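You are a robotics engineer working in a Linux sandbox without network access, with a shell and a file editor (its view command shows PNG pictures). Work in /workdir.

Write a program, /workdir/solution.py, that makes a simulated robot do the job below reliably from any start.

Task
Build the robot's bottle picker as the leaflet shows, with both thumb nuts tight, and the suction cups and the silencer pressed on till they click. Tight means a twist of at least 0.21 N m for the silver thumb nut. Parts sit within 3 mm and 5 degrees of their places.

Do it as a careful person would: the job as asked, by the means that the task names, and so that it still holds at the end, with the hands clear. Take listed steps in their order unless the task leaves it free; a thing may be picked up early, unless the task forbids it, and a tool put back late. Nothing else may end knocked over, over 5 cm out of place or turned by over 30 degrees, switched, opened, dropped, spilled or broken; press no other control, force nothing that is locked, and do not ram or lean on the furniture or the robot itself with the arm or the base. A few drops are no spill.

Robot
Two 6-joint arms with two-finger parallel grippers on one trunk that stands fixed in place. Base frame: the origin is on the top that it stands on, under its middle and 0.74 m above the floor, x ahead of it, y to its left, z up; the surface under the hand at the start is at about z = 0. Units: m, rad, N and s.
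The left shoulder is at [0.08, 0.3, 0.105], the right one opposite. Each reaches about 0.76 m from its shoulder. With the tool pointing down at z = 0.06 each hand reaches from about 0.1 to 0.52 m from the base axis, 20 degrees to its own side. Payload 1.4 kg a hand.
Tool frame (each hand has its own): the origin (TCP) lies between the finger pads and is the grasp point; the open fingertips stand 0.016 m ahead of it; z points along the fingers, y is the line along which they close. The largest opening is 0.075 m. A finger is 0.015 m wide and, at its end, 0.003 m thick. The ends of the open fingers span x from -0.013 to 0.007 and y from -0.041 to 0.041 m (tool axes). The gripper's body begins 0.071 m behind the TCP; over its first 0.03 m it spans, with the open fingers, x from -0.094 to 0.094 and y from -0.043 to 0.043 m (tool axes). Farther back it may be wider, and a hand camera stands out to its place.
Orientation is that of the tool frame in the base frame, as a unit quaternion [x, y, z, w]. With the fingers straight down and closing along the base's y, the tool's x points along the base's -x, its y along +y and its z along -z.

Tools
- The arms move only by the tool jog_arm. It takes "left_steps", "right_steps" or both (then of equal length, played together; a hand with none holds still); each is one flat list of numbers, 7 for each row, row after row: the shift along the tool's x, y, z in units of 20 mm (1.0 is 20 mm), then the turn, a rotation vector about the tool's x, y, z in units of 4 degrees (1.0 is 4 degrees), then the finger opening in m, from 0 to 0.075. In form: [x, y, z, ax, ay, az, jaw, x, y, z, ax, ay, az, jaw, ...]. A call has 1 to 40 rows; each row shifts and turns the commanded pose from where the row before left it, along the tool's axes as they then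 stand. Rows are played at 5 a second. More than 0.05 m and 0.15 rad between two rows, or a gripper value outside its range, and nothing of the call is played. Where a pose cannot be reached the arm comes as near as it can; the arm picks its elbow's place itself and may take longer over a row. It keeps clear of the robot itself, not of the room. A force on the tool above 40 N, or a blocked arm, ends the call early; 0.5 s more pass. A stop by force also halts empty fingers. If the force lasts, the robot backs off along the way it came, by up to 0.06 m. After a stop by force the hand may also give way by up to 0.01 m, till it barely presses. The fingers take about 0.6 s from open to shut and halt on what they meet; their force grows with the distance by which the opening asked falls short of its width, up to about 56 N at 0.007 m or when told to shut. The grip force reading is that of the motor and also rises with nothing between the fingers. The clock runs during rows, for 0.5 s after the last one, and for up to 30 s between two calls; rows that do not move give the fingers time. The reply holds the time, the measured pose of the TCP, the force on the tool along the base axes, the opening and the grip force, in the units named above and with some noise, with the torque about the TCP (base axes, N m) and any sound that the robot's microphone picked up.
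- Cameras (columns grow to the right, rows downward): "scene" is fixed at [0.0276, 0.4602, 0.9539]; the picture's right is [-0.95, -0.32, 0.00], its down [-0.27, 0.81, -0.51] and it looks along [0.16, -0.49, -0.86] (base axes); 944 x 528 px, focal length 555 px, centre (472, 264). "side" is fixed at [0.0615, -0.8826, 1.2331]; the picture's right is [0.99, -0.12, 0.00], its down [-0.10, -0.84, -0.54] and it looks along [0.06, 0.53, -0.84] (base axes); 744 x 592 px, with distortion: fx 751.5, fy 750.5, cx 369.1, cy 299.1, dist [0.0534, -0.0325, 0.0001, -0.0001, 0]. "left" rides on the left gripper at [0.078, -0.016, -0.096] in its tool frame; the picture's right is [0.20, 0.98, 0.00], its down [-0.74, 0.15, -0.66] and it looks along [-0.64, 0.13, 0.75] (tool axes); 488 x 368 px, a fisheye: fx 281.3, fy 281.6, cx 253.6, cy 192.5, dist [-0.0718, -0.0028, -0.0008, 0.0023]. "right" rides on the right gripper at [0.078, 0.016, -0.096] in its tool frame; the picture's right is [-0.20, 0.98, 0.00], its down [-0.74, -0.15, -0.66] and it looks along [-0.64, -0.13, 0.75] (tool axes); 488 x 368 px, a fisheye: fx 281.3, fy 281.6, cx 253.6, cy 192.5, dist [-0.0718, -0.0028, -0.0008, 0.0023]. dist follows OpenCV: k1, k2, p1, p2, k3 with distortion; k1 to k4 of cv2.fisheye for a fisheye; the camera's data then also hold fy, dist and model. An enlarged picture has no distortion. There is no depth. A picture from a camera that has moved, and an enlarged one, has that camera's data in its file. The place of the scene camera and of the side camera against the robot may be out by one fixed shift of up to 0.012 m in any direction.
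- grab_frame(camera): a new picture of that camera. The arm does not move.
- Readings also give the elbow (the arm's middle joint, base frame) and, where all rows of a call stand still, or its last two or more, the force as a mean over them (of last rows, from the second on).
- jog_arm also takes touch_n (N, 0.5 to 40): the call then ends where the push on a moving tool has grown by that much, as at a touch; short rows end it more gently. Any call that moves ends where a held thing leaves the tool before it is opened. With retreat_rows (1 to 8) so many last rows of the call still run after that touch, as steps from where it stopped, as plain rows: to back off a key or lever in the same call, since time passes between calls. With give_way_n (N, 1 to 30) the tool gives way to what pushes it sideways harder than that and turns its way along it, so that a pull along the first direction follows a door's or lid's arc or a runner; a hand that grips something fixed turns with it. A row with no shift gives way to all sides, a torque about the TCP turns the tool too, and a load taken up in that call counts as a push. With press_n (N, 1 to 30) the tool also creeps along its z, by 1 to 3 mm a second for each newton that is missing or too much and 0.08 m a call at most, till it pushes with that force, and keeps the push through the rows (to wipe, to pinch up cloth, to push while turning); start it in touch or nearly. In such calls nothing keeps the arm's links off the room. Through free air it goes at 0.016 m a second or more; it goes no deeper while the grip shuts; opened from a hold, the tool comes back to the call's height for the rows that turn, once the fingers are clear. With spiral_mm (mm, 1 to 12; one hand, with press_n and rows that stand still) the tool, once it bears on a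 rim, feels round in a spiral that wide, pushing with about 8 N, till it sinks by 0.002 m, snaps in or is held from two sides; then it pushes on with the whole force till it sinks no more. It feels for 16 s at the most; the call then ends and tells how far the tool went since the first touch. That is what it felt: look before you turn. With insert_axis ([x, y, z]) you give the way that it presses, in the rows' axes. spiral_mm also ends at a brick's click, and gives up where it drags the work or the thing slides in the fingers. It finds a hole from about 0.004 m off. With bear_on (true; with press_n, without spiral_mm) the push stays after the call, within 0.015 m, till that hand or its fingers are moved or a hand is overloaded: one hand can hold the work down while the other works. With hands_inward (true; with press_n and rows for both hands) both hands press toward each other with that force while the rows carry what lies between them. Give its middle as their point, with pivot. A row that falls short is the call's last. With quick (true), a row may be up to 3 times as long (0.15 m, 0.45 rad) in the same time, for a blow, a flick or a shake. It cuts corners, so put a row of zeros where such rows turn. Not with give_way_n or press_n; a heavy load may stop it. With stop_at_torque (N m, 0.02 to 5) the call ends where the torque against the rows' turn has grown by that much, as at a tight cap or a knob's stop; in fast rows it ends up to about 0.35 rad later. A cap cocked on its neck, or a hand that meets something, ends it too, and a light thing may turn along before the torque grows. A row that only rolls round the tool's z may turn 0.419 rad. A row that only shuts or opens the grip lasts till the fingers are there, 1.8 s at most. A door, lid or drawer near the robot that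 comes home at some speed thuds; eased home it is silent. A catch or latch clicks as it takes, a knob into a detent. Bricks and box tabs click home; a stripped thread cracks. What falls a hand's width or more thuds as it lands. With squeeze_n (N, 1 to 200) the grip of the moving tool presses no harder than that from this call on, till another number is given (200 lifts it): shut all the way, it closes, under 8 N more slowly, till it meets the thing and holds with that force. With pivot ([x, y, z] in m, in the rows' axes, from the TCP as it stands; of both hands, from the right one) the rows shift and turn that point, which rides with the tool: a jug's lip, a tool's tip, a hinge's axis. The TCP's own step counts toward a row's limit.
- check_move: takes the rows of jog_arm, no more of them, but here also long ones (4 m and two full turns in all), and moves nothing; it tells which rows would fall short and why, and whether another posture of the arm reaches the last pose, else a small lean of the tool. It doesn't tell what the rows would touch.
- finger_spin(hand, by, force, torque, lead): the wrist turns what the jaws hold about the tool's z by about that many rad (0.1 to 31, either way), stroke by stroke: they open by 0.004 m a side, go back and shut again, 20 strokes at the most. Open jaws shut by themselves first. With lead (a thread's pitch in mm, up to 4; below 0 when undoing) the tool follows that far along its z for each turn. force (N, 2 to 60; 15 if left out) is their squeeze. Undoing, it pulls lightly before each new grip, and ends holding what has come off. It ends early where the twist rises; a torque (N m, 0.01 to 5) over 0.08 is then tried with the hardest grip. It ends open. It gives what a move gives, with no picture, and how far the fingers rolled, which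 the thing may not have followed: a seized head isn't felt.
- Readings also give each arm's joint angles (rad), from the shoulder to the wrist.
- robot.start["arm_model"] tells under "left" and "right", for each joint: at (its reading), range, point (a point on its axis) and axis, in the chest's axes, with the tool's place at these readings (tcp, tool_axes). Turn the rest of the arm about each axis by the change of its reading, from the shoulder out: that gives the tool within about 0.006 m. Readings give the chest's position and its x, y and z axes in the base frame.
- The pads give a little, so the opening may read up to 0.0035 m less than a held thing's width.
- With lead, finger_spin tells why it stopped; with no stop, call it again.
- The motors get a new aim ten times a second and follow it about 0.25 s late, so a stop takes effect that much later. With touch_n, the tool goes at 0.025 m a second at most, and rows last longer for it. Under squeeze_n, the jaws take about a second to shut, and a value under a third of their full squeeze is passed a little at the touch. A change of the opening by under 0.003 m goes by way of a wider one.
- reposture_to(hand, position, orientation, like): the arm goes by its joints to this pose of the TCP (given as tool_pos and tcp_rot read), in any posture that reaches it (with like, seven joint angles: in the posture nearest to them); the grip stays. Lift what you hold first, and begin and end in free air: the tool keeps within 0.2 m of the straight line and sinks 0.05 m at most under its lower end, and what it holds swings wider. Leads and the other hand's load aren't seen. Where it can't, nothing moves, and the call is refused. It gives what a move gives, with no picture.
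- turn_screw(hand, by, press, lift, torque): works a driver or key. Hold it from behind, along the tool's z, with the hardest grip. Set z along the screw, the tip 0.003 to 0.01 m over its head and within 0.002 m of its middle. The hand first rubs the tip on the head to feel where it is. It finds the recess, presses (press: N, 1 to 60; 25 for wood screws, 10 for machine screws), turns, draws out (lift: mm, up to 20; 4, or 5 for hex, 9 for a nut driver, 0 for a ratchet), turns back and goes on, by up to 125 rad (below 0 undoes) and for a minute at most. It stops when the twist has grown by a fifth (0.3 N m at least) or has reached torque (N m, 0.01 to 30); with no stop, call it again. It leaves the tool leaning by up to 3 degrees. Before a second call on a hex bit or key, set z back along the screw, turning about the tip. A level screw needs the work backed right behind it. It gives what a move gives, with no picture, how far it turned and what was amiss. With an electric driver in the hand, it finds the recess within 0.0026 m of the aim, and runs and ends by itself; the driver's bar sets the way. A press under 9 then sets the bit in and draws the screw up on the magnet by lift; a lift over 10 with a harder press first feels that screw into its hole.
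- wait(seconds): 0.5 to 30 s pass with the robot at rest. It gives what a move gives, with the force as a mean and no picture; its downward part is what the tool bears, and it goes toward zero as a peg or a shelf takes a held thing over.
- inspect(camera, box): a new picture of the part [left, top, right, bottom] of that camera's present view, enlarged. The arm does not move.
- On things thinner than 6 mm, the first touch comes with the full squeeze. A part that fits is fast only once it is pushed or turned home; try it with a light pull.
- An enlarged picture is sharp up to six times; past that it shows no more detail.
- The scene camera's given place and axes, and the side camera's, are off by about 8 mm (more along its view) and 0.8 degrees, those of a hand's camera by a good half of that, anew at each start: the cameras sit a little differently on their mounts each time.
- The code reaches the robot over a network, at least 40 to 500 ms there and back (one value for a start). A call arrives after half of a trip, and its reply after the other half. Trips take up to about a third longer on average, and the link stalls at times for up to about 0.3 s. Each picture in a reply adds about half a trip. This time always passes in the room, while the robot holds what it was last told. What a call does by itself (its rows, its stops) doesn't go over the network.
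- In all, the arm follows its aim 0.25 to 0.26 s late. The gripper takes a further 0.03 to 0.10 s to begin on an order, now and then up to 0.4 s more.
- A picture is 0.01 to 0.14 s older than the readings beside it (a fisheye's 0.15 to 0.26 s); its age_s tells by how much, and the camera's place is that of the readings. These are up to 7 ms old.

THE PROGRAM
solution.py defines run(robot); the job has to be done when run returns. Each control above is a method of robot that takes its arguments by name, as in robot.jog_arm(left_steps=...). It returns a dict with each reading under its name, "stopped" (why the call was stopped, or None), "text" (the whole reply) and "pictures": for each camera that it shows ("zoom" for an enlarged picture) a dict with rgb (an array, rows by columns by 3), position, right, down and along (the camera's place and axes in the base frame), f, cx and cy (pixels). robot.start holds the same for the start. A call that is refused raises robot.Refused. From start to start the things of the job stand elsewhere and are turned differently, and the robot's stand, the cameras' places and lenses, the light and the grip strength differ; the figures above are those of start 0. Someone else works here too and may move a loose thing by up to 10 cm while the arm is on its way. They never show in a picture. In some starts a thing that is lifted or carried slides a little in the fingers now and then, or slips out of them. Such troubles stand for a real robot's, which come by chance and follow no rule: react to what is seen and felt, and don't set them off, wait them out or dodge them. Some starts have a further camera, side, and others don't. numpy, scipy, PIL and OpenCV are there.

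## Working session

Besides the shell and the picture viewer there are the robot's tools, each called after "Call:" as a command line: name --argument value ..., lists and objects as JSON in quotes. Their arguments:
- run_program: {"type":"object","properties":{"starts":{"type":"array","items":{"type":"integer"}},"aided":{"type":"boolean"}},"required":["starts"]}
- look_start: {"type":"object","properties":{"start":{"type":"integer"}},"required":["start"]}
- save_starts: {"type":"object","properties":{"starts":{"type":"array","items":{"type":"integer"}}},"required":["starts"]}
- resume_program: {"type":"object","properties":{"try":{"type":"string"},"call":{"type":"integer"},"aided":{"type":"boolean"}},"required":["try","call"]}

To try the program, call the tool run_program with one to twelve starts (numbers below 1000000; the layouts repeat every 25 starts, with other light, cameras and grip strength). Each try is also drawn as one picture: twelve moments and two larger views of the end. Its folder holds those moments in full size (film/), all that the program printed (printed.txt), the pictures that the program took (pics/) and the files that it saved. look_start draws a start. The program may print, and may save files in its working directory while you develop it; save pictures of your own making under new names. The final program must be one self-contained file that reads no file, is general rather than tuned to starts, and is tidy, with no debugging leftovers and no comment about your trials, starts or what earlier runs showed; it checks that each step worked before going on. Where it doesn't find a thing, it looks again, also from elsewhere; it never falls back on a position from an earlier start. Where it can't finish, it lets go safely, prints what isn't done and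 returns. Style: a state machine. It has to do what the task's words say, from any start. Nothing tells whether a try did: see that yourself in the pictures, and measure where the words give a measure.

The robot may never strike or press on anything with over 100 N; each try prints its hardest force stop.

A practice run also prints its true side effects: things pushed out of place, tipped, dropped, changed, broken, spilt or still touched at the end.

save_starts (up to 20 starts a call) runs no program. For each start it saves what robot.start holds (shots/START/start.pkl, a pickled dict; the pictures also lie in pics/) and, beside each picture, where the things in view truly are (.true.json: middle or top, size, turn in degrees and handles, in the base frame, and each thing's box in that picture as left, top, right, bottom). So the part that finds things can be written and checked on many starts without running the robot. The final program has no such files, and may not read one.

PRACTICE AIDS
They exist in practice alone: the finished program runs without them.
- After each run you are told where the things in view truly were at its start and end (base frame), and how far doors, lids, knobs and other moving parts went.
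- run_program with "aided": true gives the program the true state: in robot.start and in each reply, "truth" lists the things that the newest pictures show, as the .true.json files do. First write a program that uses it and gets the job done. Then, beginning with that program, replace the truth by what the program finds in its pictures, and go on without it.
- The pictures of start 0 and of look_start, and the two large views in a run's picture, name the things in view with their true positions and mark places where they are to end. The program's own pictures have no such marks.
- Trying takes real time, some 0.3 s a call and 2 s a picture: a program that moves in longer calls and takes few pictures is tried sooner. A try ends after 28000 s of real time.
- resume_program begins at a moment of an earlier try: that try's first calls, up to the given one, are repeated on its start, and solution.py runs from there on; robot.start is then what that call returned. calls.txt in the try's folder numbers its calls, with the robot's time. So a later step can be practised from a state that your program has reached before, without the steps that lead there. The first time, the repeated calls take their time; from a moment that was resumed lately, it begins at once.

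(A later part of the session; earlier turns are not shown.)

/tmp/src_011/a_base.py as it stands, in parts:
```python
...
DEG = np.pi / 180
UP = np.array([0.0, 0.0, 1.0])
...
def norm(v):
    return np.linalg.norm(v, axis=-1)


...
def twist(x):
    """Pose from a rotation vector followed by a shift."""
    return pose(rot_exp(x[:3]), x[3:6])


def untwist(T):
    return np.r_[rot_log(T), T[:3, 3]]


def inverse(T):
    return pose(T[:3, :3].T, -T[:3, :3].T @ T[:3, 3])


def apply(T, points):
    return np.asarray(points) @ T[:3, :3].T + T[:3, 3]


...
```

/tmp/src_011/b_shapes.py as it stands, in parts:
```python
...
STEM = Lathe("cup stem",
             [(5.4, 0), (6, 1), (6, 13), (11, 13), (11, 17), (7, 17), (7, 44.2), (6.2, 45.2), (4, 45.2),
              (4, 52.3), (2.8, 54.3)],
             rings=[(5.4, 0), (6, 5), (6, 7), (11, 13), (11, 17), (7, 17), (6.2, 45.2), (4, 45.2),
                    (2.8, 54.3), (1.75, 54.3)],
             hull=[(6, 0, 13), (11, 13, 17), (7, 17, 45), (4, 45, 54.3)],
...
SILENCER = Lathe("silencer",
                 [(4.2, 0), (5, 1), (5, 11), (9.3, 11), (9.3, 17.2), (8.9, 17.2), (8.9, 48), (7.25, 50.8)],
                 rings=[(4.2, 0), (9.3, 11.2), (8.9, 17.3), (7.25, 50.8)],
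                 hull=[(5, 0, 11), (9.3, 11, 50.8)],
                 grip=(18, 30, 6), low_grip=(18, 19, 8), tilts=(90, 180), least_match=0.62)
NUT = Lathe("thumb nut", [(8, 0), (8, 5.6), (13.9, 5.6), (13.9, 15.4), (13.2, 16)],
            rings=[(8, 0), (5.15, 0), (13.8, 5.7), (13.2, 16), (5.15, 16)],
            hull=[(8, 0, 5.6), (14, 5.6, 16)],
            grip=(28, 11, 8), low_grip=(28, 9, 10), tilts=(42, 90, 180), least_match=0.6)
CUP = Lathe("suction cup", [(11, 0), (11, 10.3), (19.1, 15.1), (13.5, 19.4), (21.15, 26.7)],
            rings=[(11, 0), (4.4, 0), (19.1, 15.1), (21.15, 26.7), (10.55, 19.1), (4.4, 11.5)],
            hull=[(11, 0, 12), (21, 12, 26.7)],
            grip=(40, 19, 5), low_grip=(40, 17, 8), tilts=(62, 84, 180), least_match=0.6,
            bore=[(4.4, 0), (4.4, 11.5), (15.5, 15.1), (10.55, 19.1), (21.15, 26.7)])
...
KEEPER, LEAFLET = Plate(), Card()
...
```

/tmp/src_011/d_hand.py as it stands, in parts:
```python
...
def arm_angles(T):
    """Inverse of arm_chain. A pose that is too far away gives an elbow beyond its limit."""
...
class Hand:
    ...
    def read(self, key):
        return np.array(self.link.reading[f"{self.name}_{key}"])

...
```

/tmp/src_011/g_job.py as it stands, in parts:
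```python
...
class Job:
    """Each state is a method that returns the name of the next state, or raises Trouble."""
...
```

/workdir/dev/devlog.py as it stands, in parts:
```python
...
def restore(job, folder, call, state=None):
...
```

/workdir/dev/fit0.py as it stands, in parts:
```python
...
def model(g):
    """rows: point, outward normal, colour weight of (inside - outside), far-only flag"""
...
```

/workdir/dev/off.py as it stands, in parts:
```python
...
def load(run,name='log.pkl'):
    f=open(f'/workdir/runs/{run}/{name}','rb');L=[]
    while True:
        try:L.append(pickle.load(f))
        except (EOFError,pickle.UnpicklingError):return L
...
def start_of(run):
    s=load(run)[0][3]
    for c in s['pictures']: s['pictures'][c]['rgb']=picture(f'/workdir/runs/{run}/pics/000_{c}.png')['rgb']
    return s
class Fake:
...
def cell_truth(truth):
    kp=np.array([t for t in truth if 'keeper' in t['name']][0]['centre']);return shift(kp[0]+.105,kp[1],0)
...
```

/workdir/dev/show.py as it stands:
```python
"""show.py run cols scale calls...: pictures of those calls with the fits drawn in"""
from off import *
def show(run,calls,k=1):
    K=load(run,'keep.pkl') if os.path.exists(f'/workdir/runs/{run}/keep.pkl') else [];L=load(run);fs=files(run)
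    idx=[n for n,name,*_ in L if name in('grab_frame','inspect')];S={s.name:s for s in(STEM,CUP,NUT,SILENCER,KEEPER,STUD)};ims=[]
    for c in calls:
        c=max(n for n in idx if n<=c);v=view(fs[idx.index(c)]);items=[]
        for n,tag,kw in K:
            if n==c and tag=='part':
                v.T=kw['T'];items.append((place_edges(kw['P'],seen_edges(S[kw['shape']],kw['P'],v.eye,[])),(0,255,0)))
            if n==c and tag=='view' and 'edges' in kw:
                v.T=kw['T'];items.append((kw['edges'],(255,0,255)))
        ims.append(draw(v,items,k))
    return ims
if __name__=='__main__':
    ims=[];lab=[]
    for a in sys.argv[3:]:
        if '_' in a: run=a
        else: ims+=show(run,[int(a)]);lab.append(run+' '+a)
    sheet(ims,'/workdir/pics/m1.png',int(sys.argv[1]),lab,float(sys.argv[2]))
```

```bash
cd /workdir && grep -m1 -B14 -A60 "STATE screw" runs/011_start0/dbg.txt | cut -c1-170
```

```text
[175] parts [(' cup', [-190, -22, 11]), ('ncer', [80, 100, 26]), (' cup', [41, -261, 12]), (' cup', [121, -246, 12]), (' cup', [66, -181, 11]), (' cup', [15, -400, 12]), 
[175] STATE choose right 371.6
[175] grasp right 1.26 [ -45.59 -336.64    7.99] [-0.45  0.15  0.53 -0.67  0.03 -0.39]
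[175] STATE fetch right 371.6
[177] identify [ -45.59 -336.64    7.99] ('thumb nut', 0.66, array([ -43.17, -336.86,    7.62]), 1)
[179] feel [ 0.26 -0.51 -0.32] [ 1.2 -0.1  0. ]
[180] shut 26.7 [ 0.1  0.2 -0.2]
[180] STATE choose right 383.4
[180] STATE fit right 383.4
[182] sight right 212 0.76 [ 0.84  0.4   3.21 -0.21 -0.5  -1.23]
[182] hold thumb nut [0.7  0.67] 0.7 [ 1.26  2.84  0.5  -0.68 -0.13 -0.92]
[183] settle [-0.2   0.31 -0.46] 0.51
[184]    >> jog_arm {'touch_n': 4} ["stopped in row 4 (right hand): the force on the tool changed by as much as was asked; the commanded pose now lies on the row's line, 
[184] feel [ 0.22  0.51 -1.64] [ 0.2 -1.8 -0.9]
[184] STATE screw right 394.2
[186] stroke -3.3 3.29 3.29 [ 0.18 -0.49 80.58] [ 1.2 -0.9  5.7] [-0.16  0.13  0.03]
[189] settle [ 0.91 -0.14  0.22] 0.93
[191] stroke -3.5 3.5 6.79 [ 0.74 -0.45 81.67] [ 1.9 -1.   1.6] [-0.12 -0.03  0.08]
[195] stroke -3.5 3.49 10.28 [ 0.54 -0.44 80.35] [1.6 0.5 1.8] [-0.21  0.25  0.05]
[199] stroke -3.5 3.5 13.78 [ 0.85 -0.65 78.65] [ 4.2 -0.4  2.8] [-0.16  0.52  0.07]
[203] stroke -3.5 3.49 17.28 [ 0.44 -0.95 77.94] [1.7 0.5 1.8] [-0.14  0.14  0.05]
[206] settle [0.7  0.73 0.57] 1.05
[208] stroke -3.5 3.49 20.77 [ 0.44 -1.36 78.94] [0.8 1.2 0.1] [-0.15 -0.02  0.03]
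[212] stroke -3.5 3.49 24.26 [ 0.43 -0.55 78.31] [ 1.1 -0.1  3.3] [-0.14 -0.09  0.03]
[216] stroke -3.5 3.5 27.76 [ 0.35 -0.44 76.52] [-0.6  1.5 -0.3] [-0.1  -0.09  0.04]
[220] stroke -3.5 3.49 31.25 [ 0.65 -1.25 75.22] [ 2.1 -0.3  1.6] [-0.11  0.28  0.06]
[223] settle [0.52 0.43 0.56] 0.73
[225]    >> jog_arm {'stop_at_torque': 0.25} ['stopped in row 24 (right hand): the torque grew by the amount asked; the commanded pose is now the measured one']
[225] stroke -3.5 2.98 34.23 [ 1.4  -2.   76.56] [-2.6  0.2 -2.2] [ 0.04 -0.16 -0.09]
[226] tighten -1.35 [0.6 0.2 0.9] [-0.03  0.01  0.08] 0.05
[227] tighten -1.36 [4.4 0.6 2.6] [-0.14  0.63  0.28] 0.05
[228] tighten -1.38 [ 0.4  0.  -1.7] [-0.01  0.13  0.24] 0.05
[229] tighten -1.4 [-0.2 -0.3 -1.9] [-0.03 -0.13  0.25] 0.05
[230] tighten -1.41 [ 0.4 -0.8  0.7] [ 0.04 -0.14  0.38] 0.05
[231] tighten -1.43 [ 1.7 -0.8  1.4] [-0.04 -0.13  0.34] 0.05
[232] tighten -1.46 [-0.2  0.6 -0.8] [-0.05  0.    0.38] 0.05
[233] tighten -1.48 [ 0.1 -0.1  1.6] [-0.09 -0.09  0.38] 0.05
[234] tighten -1.5 [0.5 1.2 2. ] [-0.2  -0.05  0.43] 0.05
[235] tighten -1.53 [ 3.1 -0.7  1.5] [-0.1   0.26  0.44] 0.05
[236] tighten -1.54 [0.4 1.8 2.9] [-0.19  0.06  0.48] 0.05
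[237] tighten -1.56 [1.8 0.9 1.4] [-0.2  -0.01  0.53] 0.05
[240] STATE check right 570.8
[241] sight right 119 0.77 [ 4.34 -0.02 -1.58 -0.5   0.27 -0.68]
[241] check thumb nut at y = -175 mm 0.7 [1.07 5.56 0.   0.21 0.63 0.59]
[241] STATE choose right 570.8
[241] grasp left 1.44 [ 47.74 202.74   8.95] [-0.38  0.53 -0.   -0.53  0.01  0.38]
[241] STATE fetch right 570.8
[244] identify [ 47.74 202.74   8.95] ('thumb nut', 0.88, array([ 48.16, 203.11,   8.09]), 0)
[246] feel [ 0.22 -0.49  0.84] [0.3 0.1 0.6]
[247] shut 26.7 [ 0.1 -0.6  3.7]
[247] STATE choose left 587.7
[247] STATE fit left 587.7
[249] sight left 157 0.81 [ 3.5   2.32 -1.12 -0.17  1.51  0.61]
[249] hold thumb nut [0.7  0.68] 0.7 [-1.29  2.48 -0.04 -0.34  0.1   0.5 ]
[250] settle [ 0.26 -0.26  0.2 ] 0.43
[251]    >> jog_arm {'touch_n': 4} ["stopped in row 4 (left hand): the force on the tool changed by as much as was asked; the commanded pose now lies on the row's line, a
[251] feel [ 0.51 -0.15 -1.61] [-0.8  0.2 -0.1]
[251] STATE screw left 596.2
[253] stroke -3.3 3.29 3.29 [ 0.25  0.52 83.39] [-0.7  1.4  3. ] [-0.23  0.02  0.05]
[257] stroke -3.5 3.49 6.78 [ 2.13  0.58 80.77] [ 2.8 -0.7  0.7] [0.08 0.03 0.03]
[260] settle [-0.04 -0.24  0.3 ] 0.29
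[262] stroke -3.5 3.49 10.27 [ 0.91  0.18 81.38] [ 0.5 -0.3  0.2] [0.17 0.25 0.01]
[266] stroke -3.5 3.49 13.76 [ 1.33  0.47 80.28] [1.2 1.  1.1] [-0.36 -0.1   0.04]
[270] stroke -3.5 3.49 17.25 [ 1.03  0.27 79.88] [ 2.  -0.2  1. ] [-0.28 -0.05  0.01]
[274] stroke -3.5 3.48 20.73 [ 1.44  0.38 78.97] [ 3.1 -0.6  0.1] [-0.21  0.04  0.  ]
[278] stroke -3.5 3.49 24.22 [ 1.04  0.18 78.07] [2.2 0.3 0.4] [-0.04  0.14  0.04]
[282] stroke -3.5 3.48 27.7 [ 1.26  0.38 77.06] [2.2 1.  0.5] [-0.33 -0.33  0.02]
[286] stroke -3.5 3.49 31.19 [ 0.96  0.28 76.38] [1.1 0.4 0.3] [-0.26 -0.06  0.05]
[289] settle [0.31 0.26 0.64] 0.52
[291]    >> jog_arm {'stop_at_torque': 0.25} ['stopped in row 24 (left hand): the torque grew by the amount asked; the commanded pose is now the measured one']
[291] stroke -3.5 3.01 34.2 [ 0.67  0.37 76.71] [-0.6  2.2 -0.1] [-0.1  -0.11 -0.09]
[292] tighten -1.32 [ 2.3 -0.4  1. ] [0.16 0.24 0.09] 0.03
[293] tighten -1.34 [ 2.  -0.7  2.2] [0.06 0.13 0.18] 0.03
[294] tighten -1.35 [ 2.1 -2.4  2.3] [0.06 0.26 0.18] 0.03
[295] tighten -1.37 [ 0.6  1.7 -0.6] [-0.2   0.    0.17] 0.03
```

```bash
cd /workdir
cat > dev/acc.py <<'E'
"""vision accuracy against truth: acc.py run..."""
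from off import *
import collections
NM={'cup stem':'cup stem','suction cup':'suction cup','silver thumb nut':'thumb nut','exhaust silencer':'silencer','keeper plate':'keeper plate'};S={s.name:s for s in(STEM,CUP,NUT,SILENCER,KEEPER)}
R=collections.defaultdict(list)
for run in [os.path.basename(r) for a in sys.argv[1:] for r in sorted(glob.glob('/workdir/runs/'+a+'*'))]:
    L=load(run);B=inverse(cell_truth(L[0][3]['truth']));st={n:s for n,s,_ in load(run,'snap.pkl')};odd=[]
    for n,tag,kw in load(run,'keep.pkl'):
        if tag=='part' and kw['shape']:
            sh=S[kw['shape']];m=apply(kw['P'],UP*sh.height/2);tr=[t for t in L[n][3].get('truth',[]) if NM[t['name']]==sh.name];state=st[max(k for k in st if k<n)]
            e=min(((m-apply(B,t['centre']))*1e3 for t in tr),key=norm,default=np.ones(3)*99);kind=kw['kind'] if state!='search' else 'search'
            if norm(e)<20: R[kind,sh.name].append((kw['score'],*e))
            else: R['false',sh.name].append((kw['score'],0,0,0))
            if kind!='offer' and ((norm(e)<20)!=(kw['score']>sh.least_match) or (kind in('hold','check') and norm(e)>3)): odd.append(f"{n}:{kind[:4]},{sh.name[-3:]},{kw['score']:.2f},{norm(e):.0f}")
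    print(run,*odd)
for k in sorted(R):
    a=np.array(R[k]);print(*k,len(a),'score',np.percentile(a[:,0],[0,20,50,100]),'bias',a[:,1:].mean(0).round(1),'sd',a[:,1:].std(0).round(1),'max',abs(a[:,1:]).max(0).round(1))
E
python3 dev/acc.py 011; sed -i 's/,KEEPER,STUD)/,KEEPER)/; s/if n==c and tag==.part.:/if n==c and tag=="part" and kw["shape"]:/' dev/show.py
cat >> dev/off.py <<'E'
def job_at(run,call,state=None):
    import lib
    if not hasattr(lib,'restore'):
        keepers={k:getattr(lib,k) for k in('dbg','keep','snapshot')};exec(open('/workdir/dev/devlog.py').read(),lib.__dict__);lib.__dict__.update(keepers)
    j=Job(Fake(start_of(run)));n,st=lib.restore(j,run,call,state);j.L=load(run);j.link.reading=[d for k,_,_,d,*_ in j.L if k<=n and 'left_tool_pos' in d][-1];return j
E
python3 - <<'E'
import sys;sys.path.insert(0,'/workdir/dev')
from off import *
j=job_at('011_start6',123,'fetch');h=j.hands[0];print('lag',untwist(inverse(h.aim)@h.read_pose)*1e3,h.model.x[:6])
T=h.aim
for x in np.reshape(j.L[124][2]['left_steps'],(-1,7)): T=T@twist(np.r_[x[3:6]*4*DEG,x[:3]*.02])
print(arm_angles(inverse(h.root)@T),T[:3,3])
for n in(124,125,126,127):
    j.link.reading=j.L[n][3];print(n,h.angles,h.read('joint angles'),h.read('tool_pos'),untwist(inverse(T)@h.read_pose)*1e3,h.read('force'))
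print(j.link.robot.start['arm_model']['left']['range'])
E
sed -n 131,160p runs/011_start6/dbg.txt | grep -v STATE | cut -c1-200
```

```text
011_start0 171:iden,nut,0.59,2 320:chec,nut,0.59,0
011_start10 45:sear,cup,0.57,13 150:sear,nut,0.72,333 317:sear,cup,0.53,12 347:sear,cer,0.30,12 364:sear,cup,0.52,15
011_start2 146:hold,tem,0.45,2 185:iden,nut,0.55,2
011_start6
check cup stem 23 score [0.72 0.79 0.86 0.9 ] bias [ 0.1 -0.   0.2] sd [0.3 0.5 0.4] max [0.6 1.1 0.8]
check keeper plate 3 score [0.8 0.8 0.8 0.8] bias [ 0.1 -0.  -0.1] sd [0.4 0.2 0.2] max [0.5 0.3 0.4]
check silencer 1 score [0.77 0.77 0.77 0.77] bias [ 0.6 -0.7  1. ] sd [0. 0. 0.] max [0.6 0.7 1. ]
check suction cup 6 score [0.88 0.88 0.88 0.9 ] bias [ 0.1  0.4 -1.3] sd [0.2 1.1 0.4] max [0.4 1.5 1.8]
check thumb nut 4 score [0.59 0.61 0.67 0.73] bias [0.2 0.2 0.5] sd [0.1 0.3 0.4] max [0.3 0.6 1. ]
false cup stem 2 score [0.33 0.34 0.34 0.34] bias [0. 0. 0.] sd [0. 0. 0.] max [0. 0. 0.]
false silencer 11 score [0.3  0.35 0.38 0.57] bias [0. 0. 0.] sd [0. 0. 0.] max [0. 0. 0.]
false thumb nut 13 score [0.26 0.41 0.5  0.72] bias [0. 0. 0.] sd [0. 0. 0.] max [0. 0. 0.]
hold cup stem 25 score [0.45 0.66 0.77 0.83] bias [ 0.4 -0.2 -0.1] sd [0.6 0.6 0.4] max [1.6 1.5 1.1]
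hold keeper plate 3 score [0.85 0.86 0.86 0.92] bias [-0.2 -0.3  0.1] sd [0.3 0.2 0.3] max [0.5 0.6 0.5]
hold silencer 2 score [0.73 0.74 0.75 0.76] bias [ 0.4 -0.7 -1.4] sd [0.3 0.7 0.2] max [0.7 1.4 1.6]
hold suction cup 6 score [0.85 0.85 0.87 0.91] bias [ 0.3  0.3 -0.4] sd [0.4 0.9 0.4] max [0.7 1.3 1.1]
hold thumb nut 4 score [0.63 0.63 0.67 0.7 ] bias [ 0.3 -0.   0.5] sd [0.3 0.8 0.5] max [0.8 1.  1.4]
identify cup stem 25 score [0.58 0.78 0.83 0.91] bias [0.3 0.3 0.8] sd [1.7 1.7 0.7] max [6.9 6.7 2. ]
identify silencer 2 score [0.83 0.84 0.86 0.88] bias [-0.5 -0.8  0.4] sd [0.2 0.9 0.4] max [0.7 1.7 0.8]
identify suction cup 6 score [0.86 0.92 0.92 0.93] bias [ 1.7 -0.4 -1. ] sd [0.5 0.7 0.5] max [2.5 1.6 1.6]
identify thumb nut 6 score [0.55 0.59 0.65 0.88] bias [1.1 0.1 0.2] sd [0.8 1.1 0.6] max [2.3 1.8 1.3]
offer cup stem 4 score [0. 0. 0. 0.] bias [-0.6 -1.2  0.4] sd [0.4 0.3 0.2] max [1.1 1.5 0.6]
search cup stem 24 score [0.55 0.66 0.76 0.96] bias [0.3 0.4 0.4] sd [0.8 0.7 0.7] max [2.3 1.9 1.5]
search silencer 5 score [0.3  0.72 0.85 0.88] bias [-0.2  1.2  0.5] sd [0.6 4.9 2.6] max [ 0.8 10.8  4.5]
search suction cup 31 score [0.52 0.87 0.91 0.94] bias [ 0.1 -1.  -1.1] sd [2.1 4.5 3.6] max [ 8.1 15.8 12.2]
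search thumb nut 10 score [0.75 0.76 0.81 0.87] bias [0.  0.1 0.4] sd [0.7 0.5 0.6] max [1.5 1.2 1.3]
lag [ 2.06 -6.61  0.71 -0.28  0.03  0.56] [ 0.01 -0.01 -0.01  0.15 -0.02  0.02]
[-0.81  0.91 -0.96 -0.11  0.02 -1.57] [ 0.44 -0.04  0.1 ]
124 [-0.82  0.89 -0.91 -0.26  0.01 -1.57] [ 0.82  0.89  0.    0.67  1.31  1.58 -1.57] [ 0.46 -0.06  0.1 ] [-121.36   -3.78   -4.08   -3.05   26.65    0.15] [ 0.5 -0.8 -1. ]
125 [-0.82  0.92 -1.06 -0.31  0.02 -1.57] [ 0.81  0.92  0.    0.52  1.26  1.59 -1.57] [ 0.48 -0.08  0.14] [-288.41   -1.75   -9.02   -0.52   64.54  -31.72] [-2.6  3.3 -2.8]
126 [-0.82  0.87 -0.92 -0.28  0.01 -1.57] [ 0.82  0.87  0.    0.64  1.29  1.58 -1.57] [ 0.46 -0.07  0.12] [-182.45   -4.28   -0.14   -3.72   36.88  -17.8 ] [ 0.2 -1.2 -2.4]
127 [-0.82  0.85 -0.9  -0.25  0.02 -1.57] [ 0.82  0.84  0.    0.68  1.32  1.59 -1.57] [ 0.45 -0.06  0.12] [-141.21   -3.06   -3.07   -3.3    24.15  -19.38] [-2.5  1.5 -3.1]
[[-2.58309, 3.01942], [-1.53589, 2.05949], [0.0, 0.0], [0.03491, 3.05433], [-1.53589, 1.53589], [0.03491, 3.10669], [-2.05949, 2.05949]]
[126] grasp left 1.17 [117.86 -59.01  26.09] [-0.82  0.86 -0.67 -0.35  0.02 -1.57]
[127]    >> jog_arm {} ['left hand out of reach, approached as far as the arm can: row 1 (row 1: joint 4 at its end (1 is at the shoulder); short by 0.012 m and 0.07 rad)']
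[127] TROUBLE the left hand did not get through: None
[127] grasp left 1.17 [117.86 -59.01  26.09] [-0.82  0.86 -0.67 -0.35  0.02 -1.57]
[128]    >> jog_arm {} ['left hand out of reach, approached as far as the arm can: row 1 (row 1: joint 4 at its end (1 is at the shoulder); short by 0.005 m and 0.035 rad)']
[129] identify [117.86 -59.01  26.09] ('cup stem', 0.83, array([114.35, -61.6 ,  28.6 ]), 1)
[130]    >> jog_arm {} ['left hand out of reach, approached as far as the arm can: row 1 (row 1: joint 4 at its end (1 is at the shoulder); short by 0.009 m and 0.052 rad)']
[131]    >> jog_arm {'touch_n': 6} ["stopped in row 7 (left hand): the force on the tool changed by as much as was asked; the commanded pose now lies on the row's line, as far along as the tool got"]
[131] feel [-9.11 16.38 32.22] [-1.6  1.5 -0.6]
[132]    >> jog_arm {'touch_n': 6} ["stopped in row 3 (left hand): the force on the tool changed by as much as was asked; the commanded pose now lies on the row's line, as far along as the tool got"]
[132] feel [-9.67 16.22 31.08] [-1.6  1.5 -0.8]
[132] TROUBLE the fingers met something on their way down to the cup stem
[132] grasp left 3.1 [-41.02 172.62  27.29] [-0.38 -0.26  0.78 -0.92  0.11  0.34]
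[134] identify [-41.02 172.62  27.29] ('cup stem', 0.83, array([-43.01, 173.98,  27.98]), 0)
[136]    >> jog_arm {'touch_n': 6} ["stopped in row 12 (left hand): the force on the tool changed by as much as was asked; the commanded pose now lies on the row's line, as far along as the tool got"]
[136] feel [-1.8  -1.13  0.02] [ 0.  -0.3  0.1]
[137] settle [-1.86 -0.19 -0.18] 1.87
[138] shut 12.5 [-1.2 -0.4  0.5]
[140] sight left 196 0.81 [ 0.68  5.54 -1.89  0.62  1.02  0.71]
[140] hold cup stem [0.61 0.6 ] 0.61 [-1.34  4.1   8.29 -1.26  0.18  0.19]
```

```bash
cd /workdir && wc -l src/*.py && cat src/a_base.py src/b_shapes.py
```

```text
  172 src/a_base.py
  208 src/b_shapes.py
  329 src/c_vision.py
  289 src/d_hand.py
  281 src/e_world.py
  142 src/f_plan.py
  418 src/g_job.py
 1839 total
"""Builds the bottle picker: stems, keeper plate, thumb nuts, silencer, suction cups.

Lengths are in metres unless a table is scaled by MM. Poses are 4x4 matrices in the cell frame: its
origin lies on the table under the middle of the manifold bar, x points to the leaflet, z up.
"""
import itertools
from collections import namedtuple

import cv2
import numpy as np
from scipy.optimize import least_squares
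from scipy.spatial import ConvexHull
from scipy.spatial.transform import Rotation

MM = 1e-3
DEG = np.pi / 180
UP = np.array([0.0, 0.0, 1.0])


# ------------------------------------------------------------------------------------------ geometry

def rot_x(a):
    c, s = np.cos(a), np.sin(a)
    return np.array([[1, 0, 0], [0, c, -s], [0, s, c]])


def rot_y(a):
    c, s = np.cos(a), np.sin(a)
    return np.array([[c, 0, s], [0, 1, 0], [-s, 0, c]])


def rot_z(a):
    c, s = np.cos(a), np.sin(a)
    return np.array([[c, -s, 0], [s, c, 0], [0, 0, 1]])


def rot_exp(vector):
    return cv2.Rodrigues(np.asarray(vector, float))[0]


def rot_log(matrix):
    return Rotation.from_matrix(matrix[:3, :3]).as_rotvec()


def norm(v):
    return np.linalg.norm(v, axis=-1)


def unit(v):
    return v / (norm(v)[..., None] + 1e-12)


def angle_between(a, b):
    return np.arctan2(norm(np.cross(a, b)), np.dot(a, b))


def swing(a, b):
    """The smallest rotation that takes direction a to direction b."""
    axis = np.cross(a, b)
    if norm(axis) < 1e-9:
        axis = np.cross(a, [0.6, 0.8, 0.0])
    return rot_exp(unit(axis) * angle_between(a, b))


def pose(rotation=np.eye(3), position=(0, 0, 0)):
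    T = np.eye(4)
    T[:3, :3], T[:3, 3] = rotation, position
    return T


def shift(x=0.0, y=0.0, z=0.0):
    return pose(position=(x, y, z))


def twist(x):
    """Pose from a rotation vector followed by a shift."""
    return pose(rot_exp(x[:3]), x[3:6])


def untwist(T):
    return np.r_[rot_log(T), T[:3, 3]]


def inverse(T):
    return pose(T[:3, :3].T, -T[:3, :3].T @ T[:3, 3])


def apply(T, points):
    return np.asarray(points) @ T[:3, :3].T + T[:3, 3]


def turned(T, rotation, about=None):
    """T rotated in the outer frame about a point, by default its own origin."""
    about = T[:3, 3] if about is None else about
    return pose(rotation, about - rotation @ about) @ T


def levelled(T):
    """T set upright on the table."""
    return pose(swing(T[:3, 2], UP) @ T[:3, :3], T[:3, 3] * (1, 1, 0))


def blend(A, B, t):
    turn = rot_log(A[:3, :3].T @ B[:3, :3])
    return pose(A[:3, :3] @ rot_exp(turn * t), A[:3, 3] + t * (B[:3, 3] - A[:3, 3]))


def wrap(angle):
    return (angle + np.pi) % (2 * np.pi) - np.pi


class Solid:
    """A convex body, used for lines of sight and for clearances."""

    def __init__(self, corners, planes=None):
        self.corners = np.asarray(corners, float)
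        if planes is None:
            planes = np.unique(ConvexHull(self.corners).equations.round(7), axis=0)
        self.planes = planes
        self.centre, self.low, self.high = self.corners.mean(0), self.corners.min(0), self.corners.max(0)
        self.radius = norm(self.corners - self.centre).max()

    def at(self, T):
        normals = self.planes[:, :3] @ T[:3, :3].T
        return Solid(apply(T, self.corners), np.c_[normals, self.planes[:, 3] - normals @ T[:3, 3]])

    def distance(self, points):
        return (points @ self.planes[:, :3].T + self.planes[:, 3]).max(-1)

    def hides(self, points, eye):
        outside = points @ self.planes[:, :3].T + self.planes[:, 3]
        rate = (eye - points) @ self.planes[:, :3].T + 1e-12
        crossing = -outside / rate
        enter = np.where(rate < 0, crossing, 0).max(-1)
        leave = np.where(rate > 0, crossing, 1).min(-1)
        return leave > np.maximum(enter, 0) + 1e-4


def box(xs, ys, zs):
    return Solid(np.array(list(itertools.product(xs, ys, zs))) * MM)


def rims(a, b, radius):
    """Points round both ends of a cylinder."""
    a, b = np.asarray(a, float), np.asarray(b, float)
    turns = np.arange(12) * np.pi / 6
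    ring = radius * np.c_[np.cos(turns), np.sin(turns), 0 * turns] @ swing(UP, b - a).T
    return np.vstack([a + ring, b + ring])


def rod(a, b, radius):
    return Solid(rims(a, b, radius))


def lattice(xs, ys, zs, spacing):
    """Points on the faces of a box given in mm."""
    axes = [np.linspace(a, b, int((b - a) / spacing) + 2) for a, b in (xs, ys, zs)]
    points = np.array(list(itertools.product(*axes)))
    return points[((points == points.min(0)) | (points == points.max(0))).any(1)] * MM


def hidden(points, eye, solids):
    """Which points the solids hide from the eye."""
    out = np.zeros(len(points), bool)
    if len(points):
        rays = unit(points - eye)
        for solid in solids:
            to = solid.centre - eye
            near = to @ to - np.maximum(rays @ to, 0) ** 2 < solid.radius ** 2
            if near.any():
                out[near] |= solid.hides(points[near], eye)
    return out
# ------------------------------------------------------------------------- shapes of parts and fixture
# An edge table has one row per sample: point (3), tangent (3), colour (3). The colour weights give a
# channel that is higher to the left of the tangent; zeros mean that any change of colour counts.

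ANY = np.zeros(3)
LIGHT = np.ones(3) / 3
DARK = -LIGHT
YELLOW = np.array([0.6, 0.4, -1.0])


def ring_edge(centre, radius, count, colour=ANY):
    a = np.arange(count) * 2 * np.pi / count
    points = (np.array(centre) + radius * np.c_[np.cos(a), np.sin(a), 0 * a]) * MM
    return np.c_[points, -np.sin(a), np.cos(a), 0 * a, np.tile(colour, (count, 1))]


def line_edge(a, b, count, colour=ANY):
    a, b = np.array(a) * MM, np.array(b) * MM
    t = (np.arange(count)[:, None] + 1) / (count + 1)
    return np.c_[a + t * (b - a), np.tile(np.r_[unit(b - a), colour], (count, 1))]


def border_edge(xs, ys, z, colour, spacing=9):
    corners = np.array([(xs[0], ys[0], z), (xs[1], ys[0], z), (xs[1], ys[1], z), (xs[0], ys[1], z)], float)
    return np.vstack([line_edge(a, b, int(norm(b - a) / spacing), colour)
                      for a, b in zip(corners, np.roll(corners, -1, 0))])


def far_side(border, eye):
    """The part of a top face's border that stands against the background."""
    return border[(np.cross(border[:, 3:6], UP) * unit(eye - border[:, :3])).sum(1) < -0.02]


def place_edges(T, edges):
    return np.c_[apply(T, edges[:, :3]), edges[:, 3:6] @ T[:3, :3].T, edges[:, 6:]]


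# Where the pads meet a part: its width and height there, and how far that lies ahead of the TCP.
Grip = namedtuple("Grip", "width z ahead")


class Lathe:
    """A turned part. Its frame has the origin in its foot and z along its axis; tables are (r, z) in mm.

    It is taken by `grip` when it stands and by `low_grip` when it lies at one of its `tilts`.
    A picture has to match its edges by `least_match` to show it.
    """

    def __init__(self, name, outer, rings, hull, grip, low_grip, tilts, least_match, bore=()):
        self.name, self.tilts, self.least_match = name, np.array(tilts) * DEG, least_match
        self.outer, self.bore = np.array(outer) * MM, np.reshape(bore, (-1, 2)) * MM
        self.radius, self.height = self.outer.max(0)
        self.grip, self.low_grip = Grip(*np.array(grip) * MM), Grip(*np.array(low_grip) * MM)
        self.rings = np.vstack([ring_edge((0, 0, z), r, int(14 + 2.5 * r)) for r, z in rings])
        self.solids = [rod(UP * low * MM, UP * high * MM, r * MM) for r, low, high in hull]
        self.points = np.vstack([solid.corners[::2] for solid in self.solids])
        self.flanks = np.array([(*(a + t * (b - a)), (b[0] - a[0]) / (b[1] - a[1]))
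                                for a, b in zip(self.outer, self.outer[1:]) if b[1] - a[1] > 2.5 * MM
                                for t in np.linspace(0, 1, int(norm(b - a) / (2 * MM)) + 2)[1:-1]])

    def resting(self, rotation):
        """The height of its middle when it lies on the table, turned by a rotation."""
        r, z = self.outer.T
        return (r * np.hypot(*rotation[:2, 2]) - (z - self.height / 2) * rotation[2, 2]).max()

    def edges(self, eye):
        """Rims and silhouette as seen from a point given in the part's frame."""
        r, z, slope = self.flanks.T
        cosine = (r + slope * (eye[2] - z)) / (np.hypot(eye[0], eye[1]) + 1e-9)
        r, z, slope, cosine = (v[abs(cosine) < 0.9] for v in (r, z, slope, cosine))
        tables = [self.rings]
        for side in (-1, 1):
            a = np.arctan2(eye[1], eye[0]) + side * np.arccos(cosine)
            out = np.c_[np.cos(a), np.sin(a)]
            tables.append(np.c_[out * r[:, None], z, unit(np.c_[out * slope[:, None], 1 + 0 * z]),
                                np.zeros((len(z), 3))])
        edges = np.vstack(tables)
        steps = np.linspace(0.6, 7.2, 30)[:, None] ** 2 * MM
        ray = edges[:, None, :3] + unit(eye - edges[:, None, :3]) * steps
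        r, z = np.hypot(ray[..., 0], ray[..., 1]), ray[..., 2]
        inside = r < np.interp(z, self.outer[:, 1], self.outer[:, 0], left=0, right=0) - 0.1 * MM
        if len(self.bore):
            hollow = r < np.interp(z, self.bore[:, 1], self.bore[:, 0]) + 0.1 * MM
            within = (z > 0) & (z < self.height)
            inside = np.where(hollow[:, :1], ~hollow & within, inside)
        return edges[~inside.any(1)]


STEM = Lathe("cup stem",
             [(5.4, 0), (6, 1), (6, 13), (11, 13), (11, 17), (7, 17), (7, 44.2), (6.2, 45.2), (4, 45.2),
              (4, 52.3), (2.8, 54.3)],
             rings=[(5.4, 0), (6, 5), (6, 7), (11, 13), (11, 17), (7, 17), (6.2, 45.2), (4, 45.2),
                    (2.8, 54.3), (1.75, 54.3)],
             hull=[(6, 0, 13), (11, 13, 17), (7, 17, 45), (4, 45, 54.3)],
             grip=(14, 31, 6), low_grip=(22, 15, 7), tilts=(98, 68), least_match=0.48)
SILENCER = Lathe("silencer",
                 [(4.2, 0), (5, 1), (5, 11), (9.3, 11), (9.3, 17.2), (8.9, 17.2), (8.9, 48), (7.25, 50.8)],
                 rings=[(4.2, 0), (9.3, 11.2), (8.9, 17.3), (7.25, 50.8)],
                 hull=[(5, 0, 11), (9.3, 11, 50.8)],
                 grip=(18, 30, 6), low_grip=(18, 19, 8), tilts=(90, 180), least_match=0.62)
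NUT = Lathe("thumb nut", [(8, 0), (8, 5.6), (13.9, 5.6), (13.9, 15.4), (13.2, 16)],
            rings=[(8, 0), (5.15, 0), (13.8, 5.7), (13.2, 16), (5.15, 16)],
            hull=[(8, 0, 5.6), (14, 5.6, 16)],
            grip=(28, 11, 8), low_grip=(28, 9, 10), tilts=(42, 90, 180), least_match=0.6)
CUP = Lathe("suction cup", [(11, 0), (11, 10.3), (19.1, 15.1), (13.5, 19.4), (21.15, 26.7)],
            rings=[(11, 0), (4.4, 0), (19.1, 15.1), (21.15, 26.7), (10.55, 19.1), (4.4, 11.5)],
            hull=[(11, 0, 12), (21, 12, 26.7)],
            grip=(40, 19, 5), low_grip=(40, 17, 8), tilts=(62, 84, 180), least_match=0.6,
            bore=[(4.4, 0), (4.4, 11.5), (15.5, 15.1), (10.55, 19.1), (21.15, 26.7)])
SMALL_PARTS = {STEM: 6, NUT: 2, SILENCER: 1, CUP: 6}

HOLES = (-125, -75, -25, 25, 75, 125)
STUDS = (-175, 175)
PORT = 60
BAR_TOP = 45


class Plate:
    """The keeper plate. Its frame has the origin in the middle of its underside and y along it."""
    name, grip, height, least_match = "keeper plate", Grip(40 * MM, 4 * MM, 9.5 * MM), 8 * MM, 0.5
    solids = [box((-19.7, 19.7), (-192.7, 192.7), (0, 7.7))]
    points = lattice((-20, 20), (-193, 193), (0, 8), 14)
    holes = np.vstack([ring_edge((0, y, 8), 7.7, 20, DARK) for y in HOLES]
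                      + [ring_edge((0, y, 8), 4.6, 12, DARK) for y in STUDS])
    border = border_edge((-20, 20), (-193, 193), 8, LIGHT)

    def edges(self, eye):
        return np.vstack([self.holes, far_side(self.border, eye)])


class Card:
    """The leaflet on its stand. Its frame has the origin in the middle of its lower edge and y along it."""
    name, height = "leaflet", 0.0
    corners = np.array([(0, -210, 3), (149, -210, 265), (149, 210, 265), (0, 210, 3)])
    solids = [Solid(np.array([(x, y, z) for x, z in ((-3, 0), (149, 268), (192, 0)) for y in (-212, 212)]) * MM)]
    border = np.vstack([line_edge(a, b, 40, LIGHT) for a, b in zip(corners, np.roll(corners, -1, 0))])

    def edges(self, eye):
        return self.border


KEEPER, LEAFLET = Plate(), Card()
KEEPER_REST = shift(-105 * MM, 0, 12 * MM)
LEAFLET_REST = shift(165 * MM, 0, 0)

FIXTURE_RINGS = np.vstack(
    [ring_edge((0, y, BAR_TOP), 6.05, 20, DARK) for y in HOLES]
    + [ring_edge((PORT, 0, BAR_TOP), 12, 24, YELLOW), ring_edge((PORT, 0, BAR_TOP), 6.1, 12, -YELLOW)]
    + [ring_edge((x, y, 18), 6.3, 12, DARK) for x in (-35, 15) for y in (270, 320, 370)])
FIXTURE_BORDERS = np.vstack([
    border_edge((-26, 26), (-194.7, 194.7), BAR_TOP, DARK), border_edge((26, 81.8), (-29.8, 29.8), BAR_TOP, DARK),
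    border_edge((-54.8, 54.8), (-74.7, 74.7), 7.5, YELLOW), border_edge((-55, 35), (250, 390), 18, LIGHT),
    border_edge((-133, -97), (312, 348), 15, LIGHT)])
FIXTURE_BORDERS = FIXTURE_BORDERS[box((24, 28), (-32, 32), (40, 50)).distance(FIXTURE_BORDERS[:, :3]) > 0]
FIXTURE_SOLIDS = (
    [box((-25.7, 25.7), (-194.4, 194.4), (18, 44.7)), box((0, 81.5), (-29.5, 29.5), (18, 44.7)),
     box((-54.5, 54.5), (-74.4, 74.4), (0, 7.2)), rod(UP * 7 * MM, UP * 18 * MM, 41 * MM),
     box((-54.7, 34.7), (250.3, 389.7), (0, 17.7)), box((-22, 2), (230, 410), (0, 4)),
     box((-132.7, -97.3), (312.3, 347.7), (0, 14.7)), box((-127, -103), (292, 368), (0, 4))]
    + [box((-135, -75), (y - 6, y + 6), (0, 11.7)) for y in (-149, 149)]
    + [rod((0, y * MM, 45 * MM), (0, y * MM, top * MM), r * MM) for y in STUDS for r, top in ((9.5, 49), (4, 66))])
TABLE = np.array([(-400, -700), (395, 700)]) * MM


def fixture_edges(eye):
    return np.vstack([FIXTURE_RINGS, far_side(FIXTURE_BORDERS, eye)])


# The gripper, in the tool frame. A finger's y counts from its pad; rows are (z, back x, front x, thickness).
FINGER = [(14, -5.5, 5.44, 2.82), (-13.5, -26, 5.69, 7.62), (-51, -62, 6.03, 23.17), (-71, -92, 6, 25)]
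FINGER_SOLIDS = {side: [Solid(np.array([(x, side * y, z + 1) for z, back, front, thick in pair
                                        for x in (back - 1, front + 1) for y in (0.3, thick + 1)]) * MM)
                        for pair in zip(FINGER, FINGER[1:])] for side in (-1, 1)}
PALM = box((-92, 8), (-50, 50), (-95, -62))
BODY = [((-97, 10), (-48, 48), (-104, -69)), ((20, 100), (-36, 36), (-125, -76)), ((-85, 0), (-40, 40), (-200, -104))]
BODY_SOLIDS = [box(*spans) for spans in BODY]
BODY_POINTS = np.vstack([lattice(*spans, 20) for spans in BODY])


def gripper_solids(opening):
    return [PALM] + [s.at(shift(y=side * opening / 2)) for side in (-1, 1) for s in FINGER_SOLIDS[side]]


FIST = Solid(np.vstack([solid.corners for solid in gripper_solids(0.03)]) + 0.006 * UP)


def finger_points():
    z, back, front, thick = np.transpose(FINGER[::-1])
    return np.array([(x, y, level) for level in (16, 11, 6, 0, -7, -14, -22, -31, -41, -51, -61, -71)
                     for x in np.linspace(np.interp(level, z, back), 6, 3 + (16 - level) // 11)
                     for y in (0, np.interp(level, z, thick))]) * MM


FINGER_POINTS = finger_points()


def gripper_points(opening):
    finger = FINGER_POINTS + (0, opening / 2, 0)
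    return np.vstack([finger, finger * (1, -1, 1), BODY_POINTS])


def finger_edges(opening):
    """The outline of both fingers as the hand's own camera sees it."""
    tip, knee, root = (np.array([front, thick + opening / 2 / MM, z]) for z, _, front, thick in FINGER[:3])
    mirror = np.array([1, -1, 1])
    spans = [(tip - (0, 1.7, 0), tip, 3), (tip, knee, 14), (knee, (knee + root) / 2, 12)]
    return np.vstack([line_edge(b, a, n, DARK) for a, b, n in spans]
                     + [line_edge(a * mirror, b * mirror, n, DARK) for a, b, n in spans])
```

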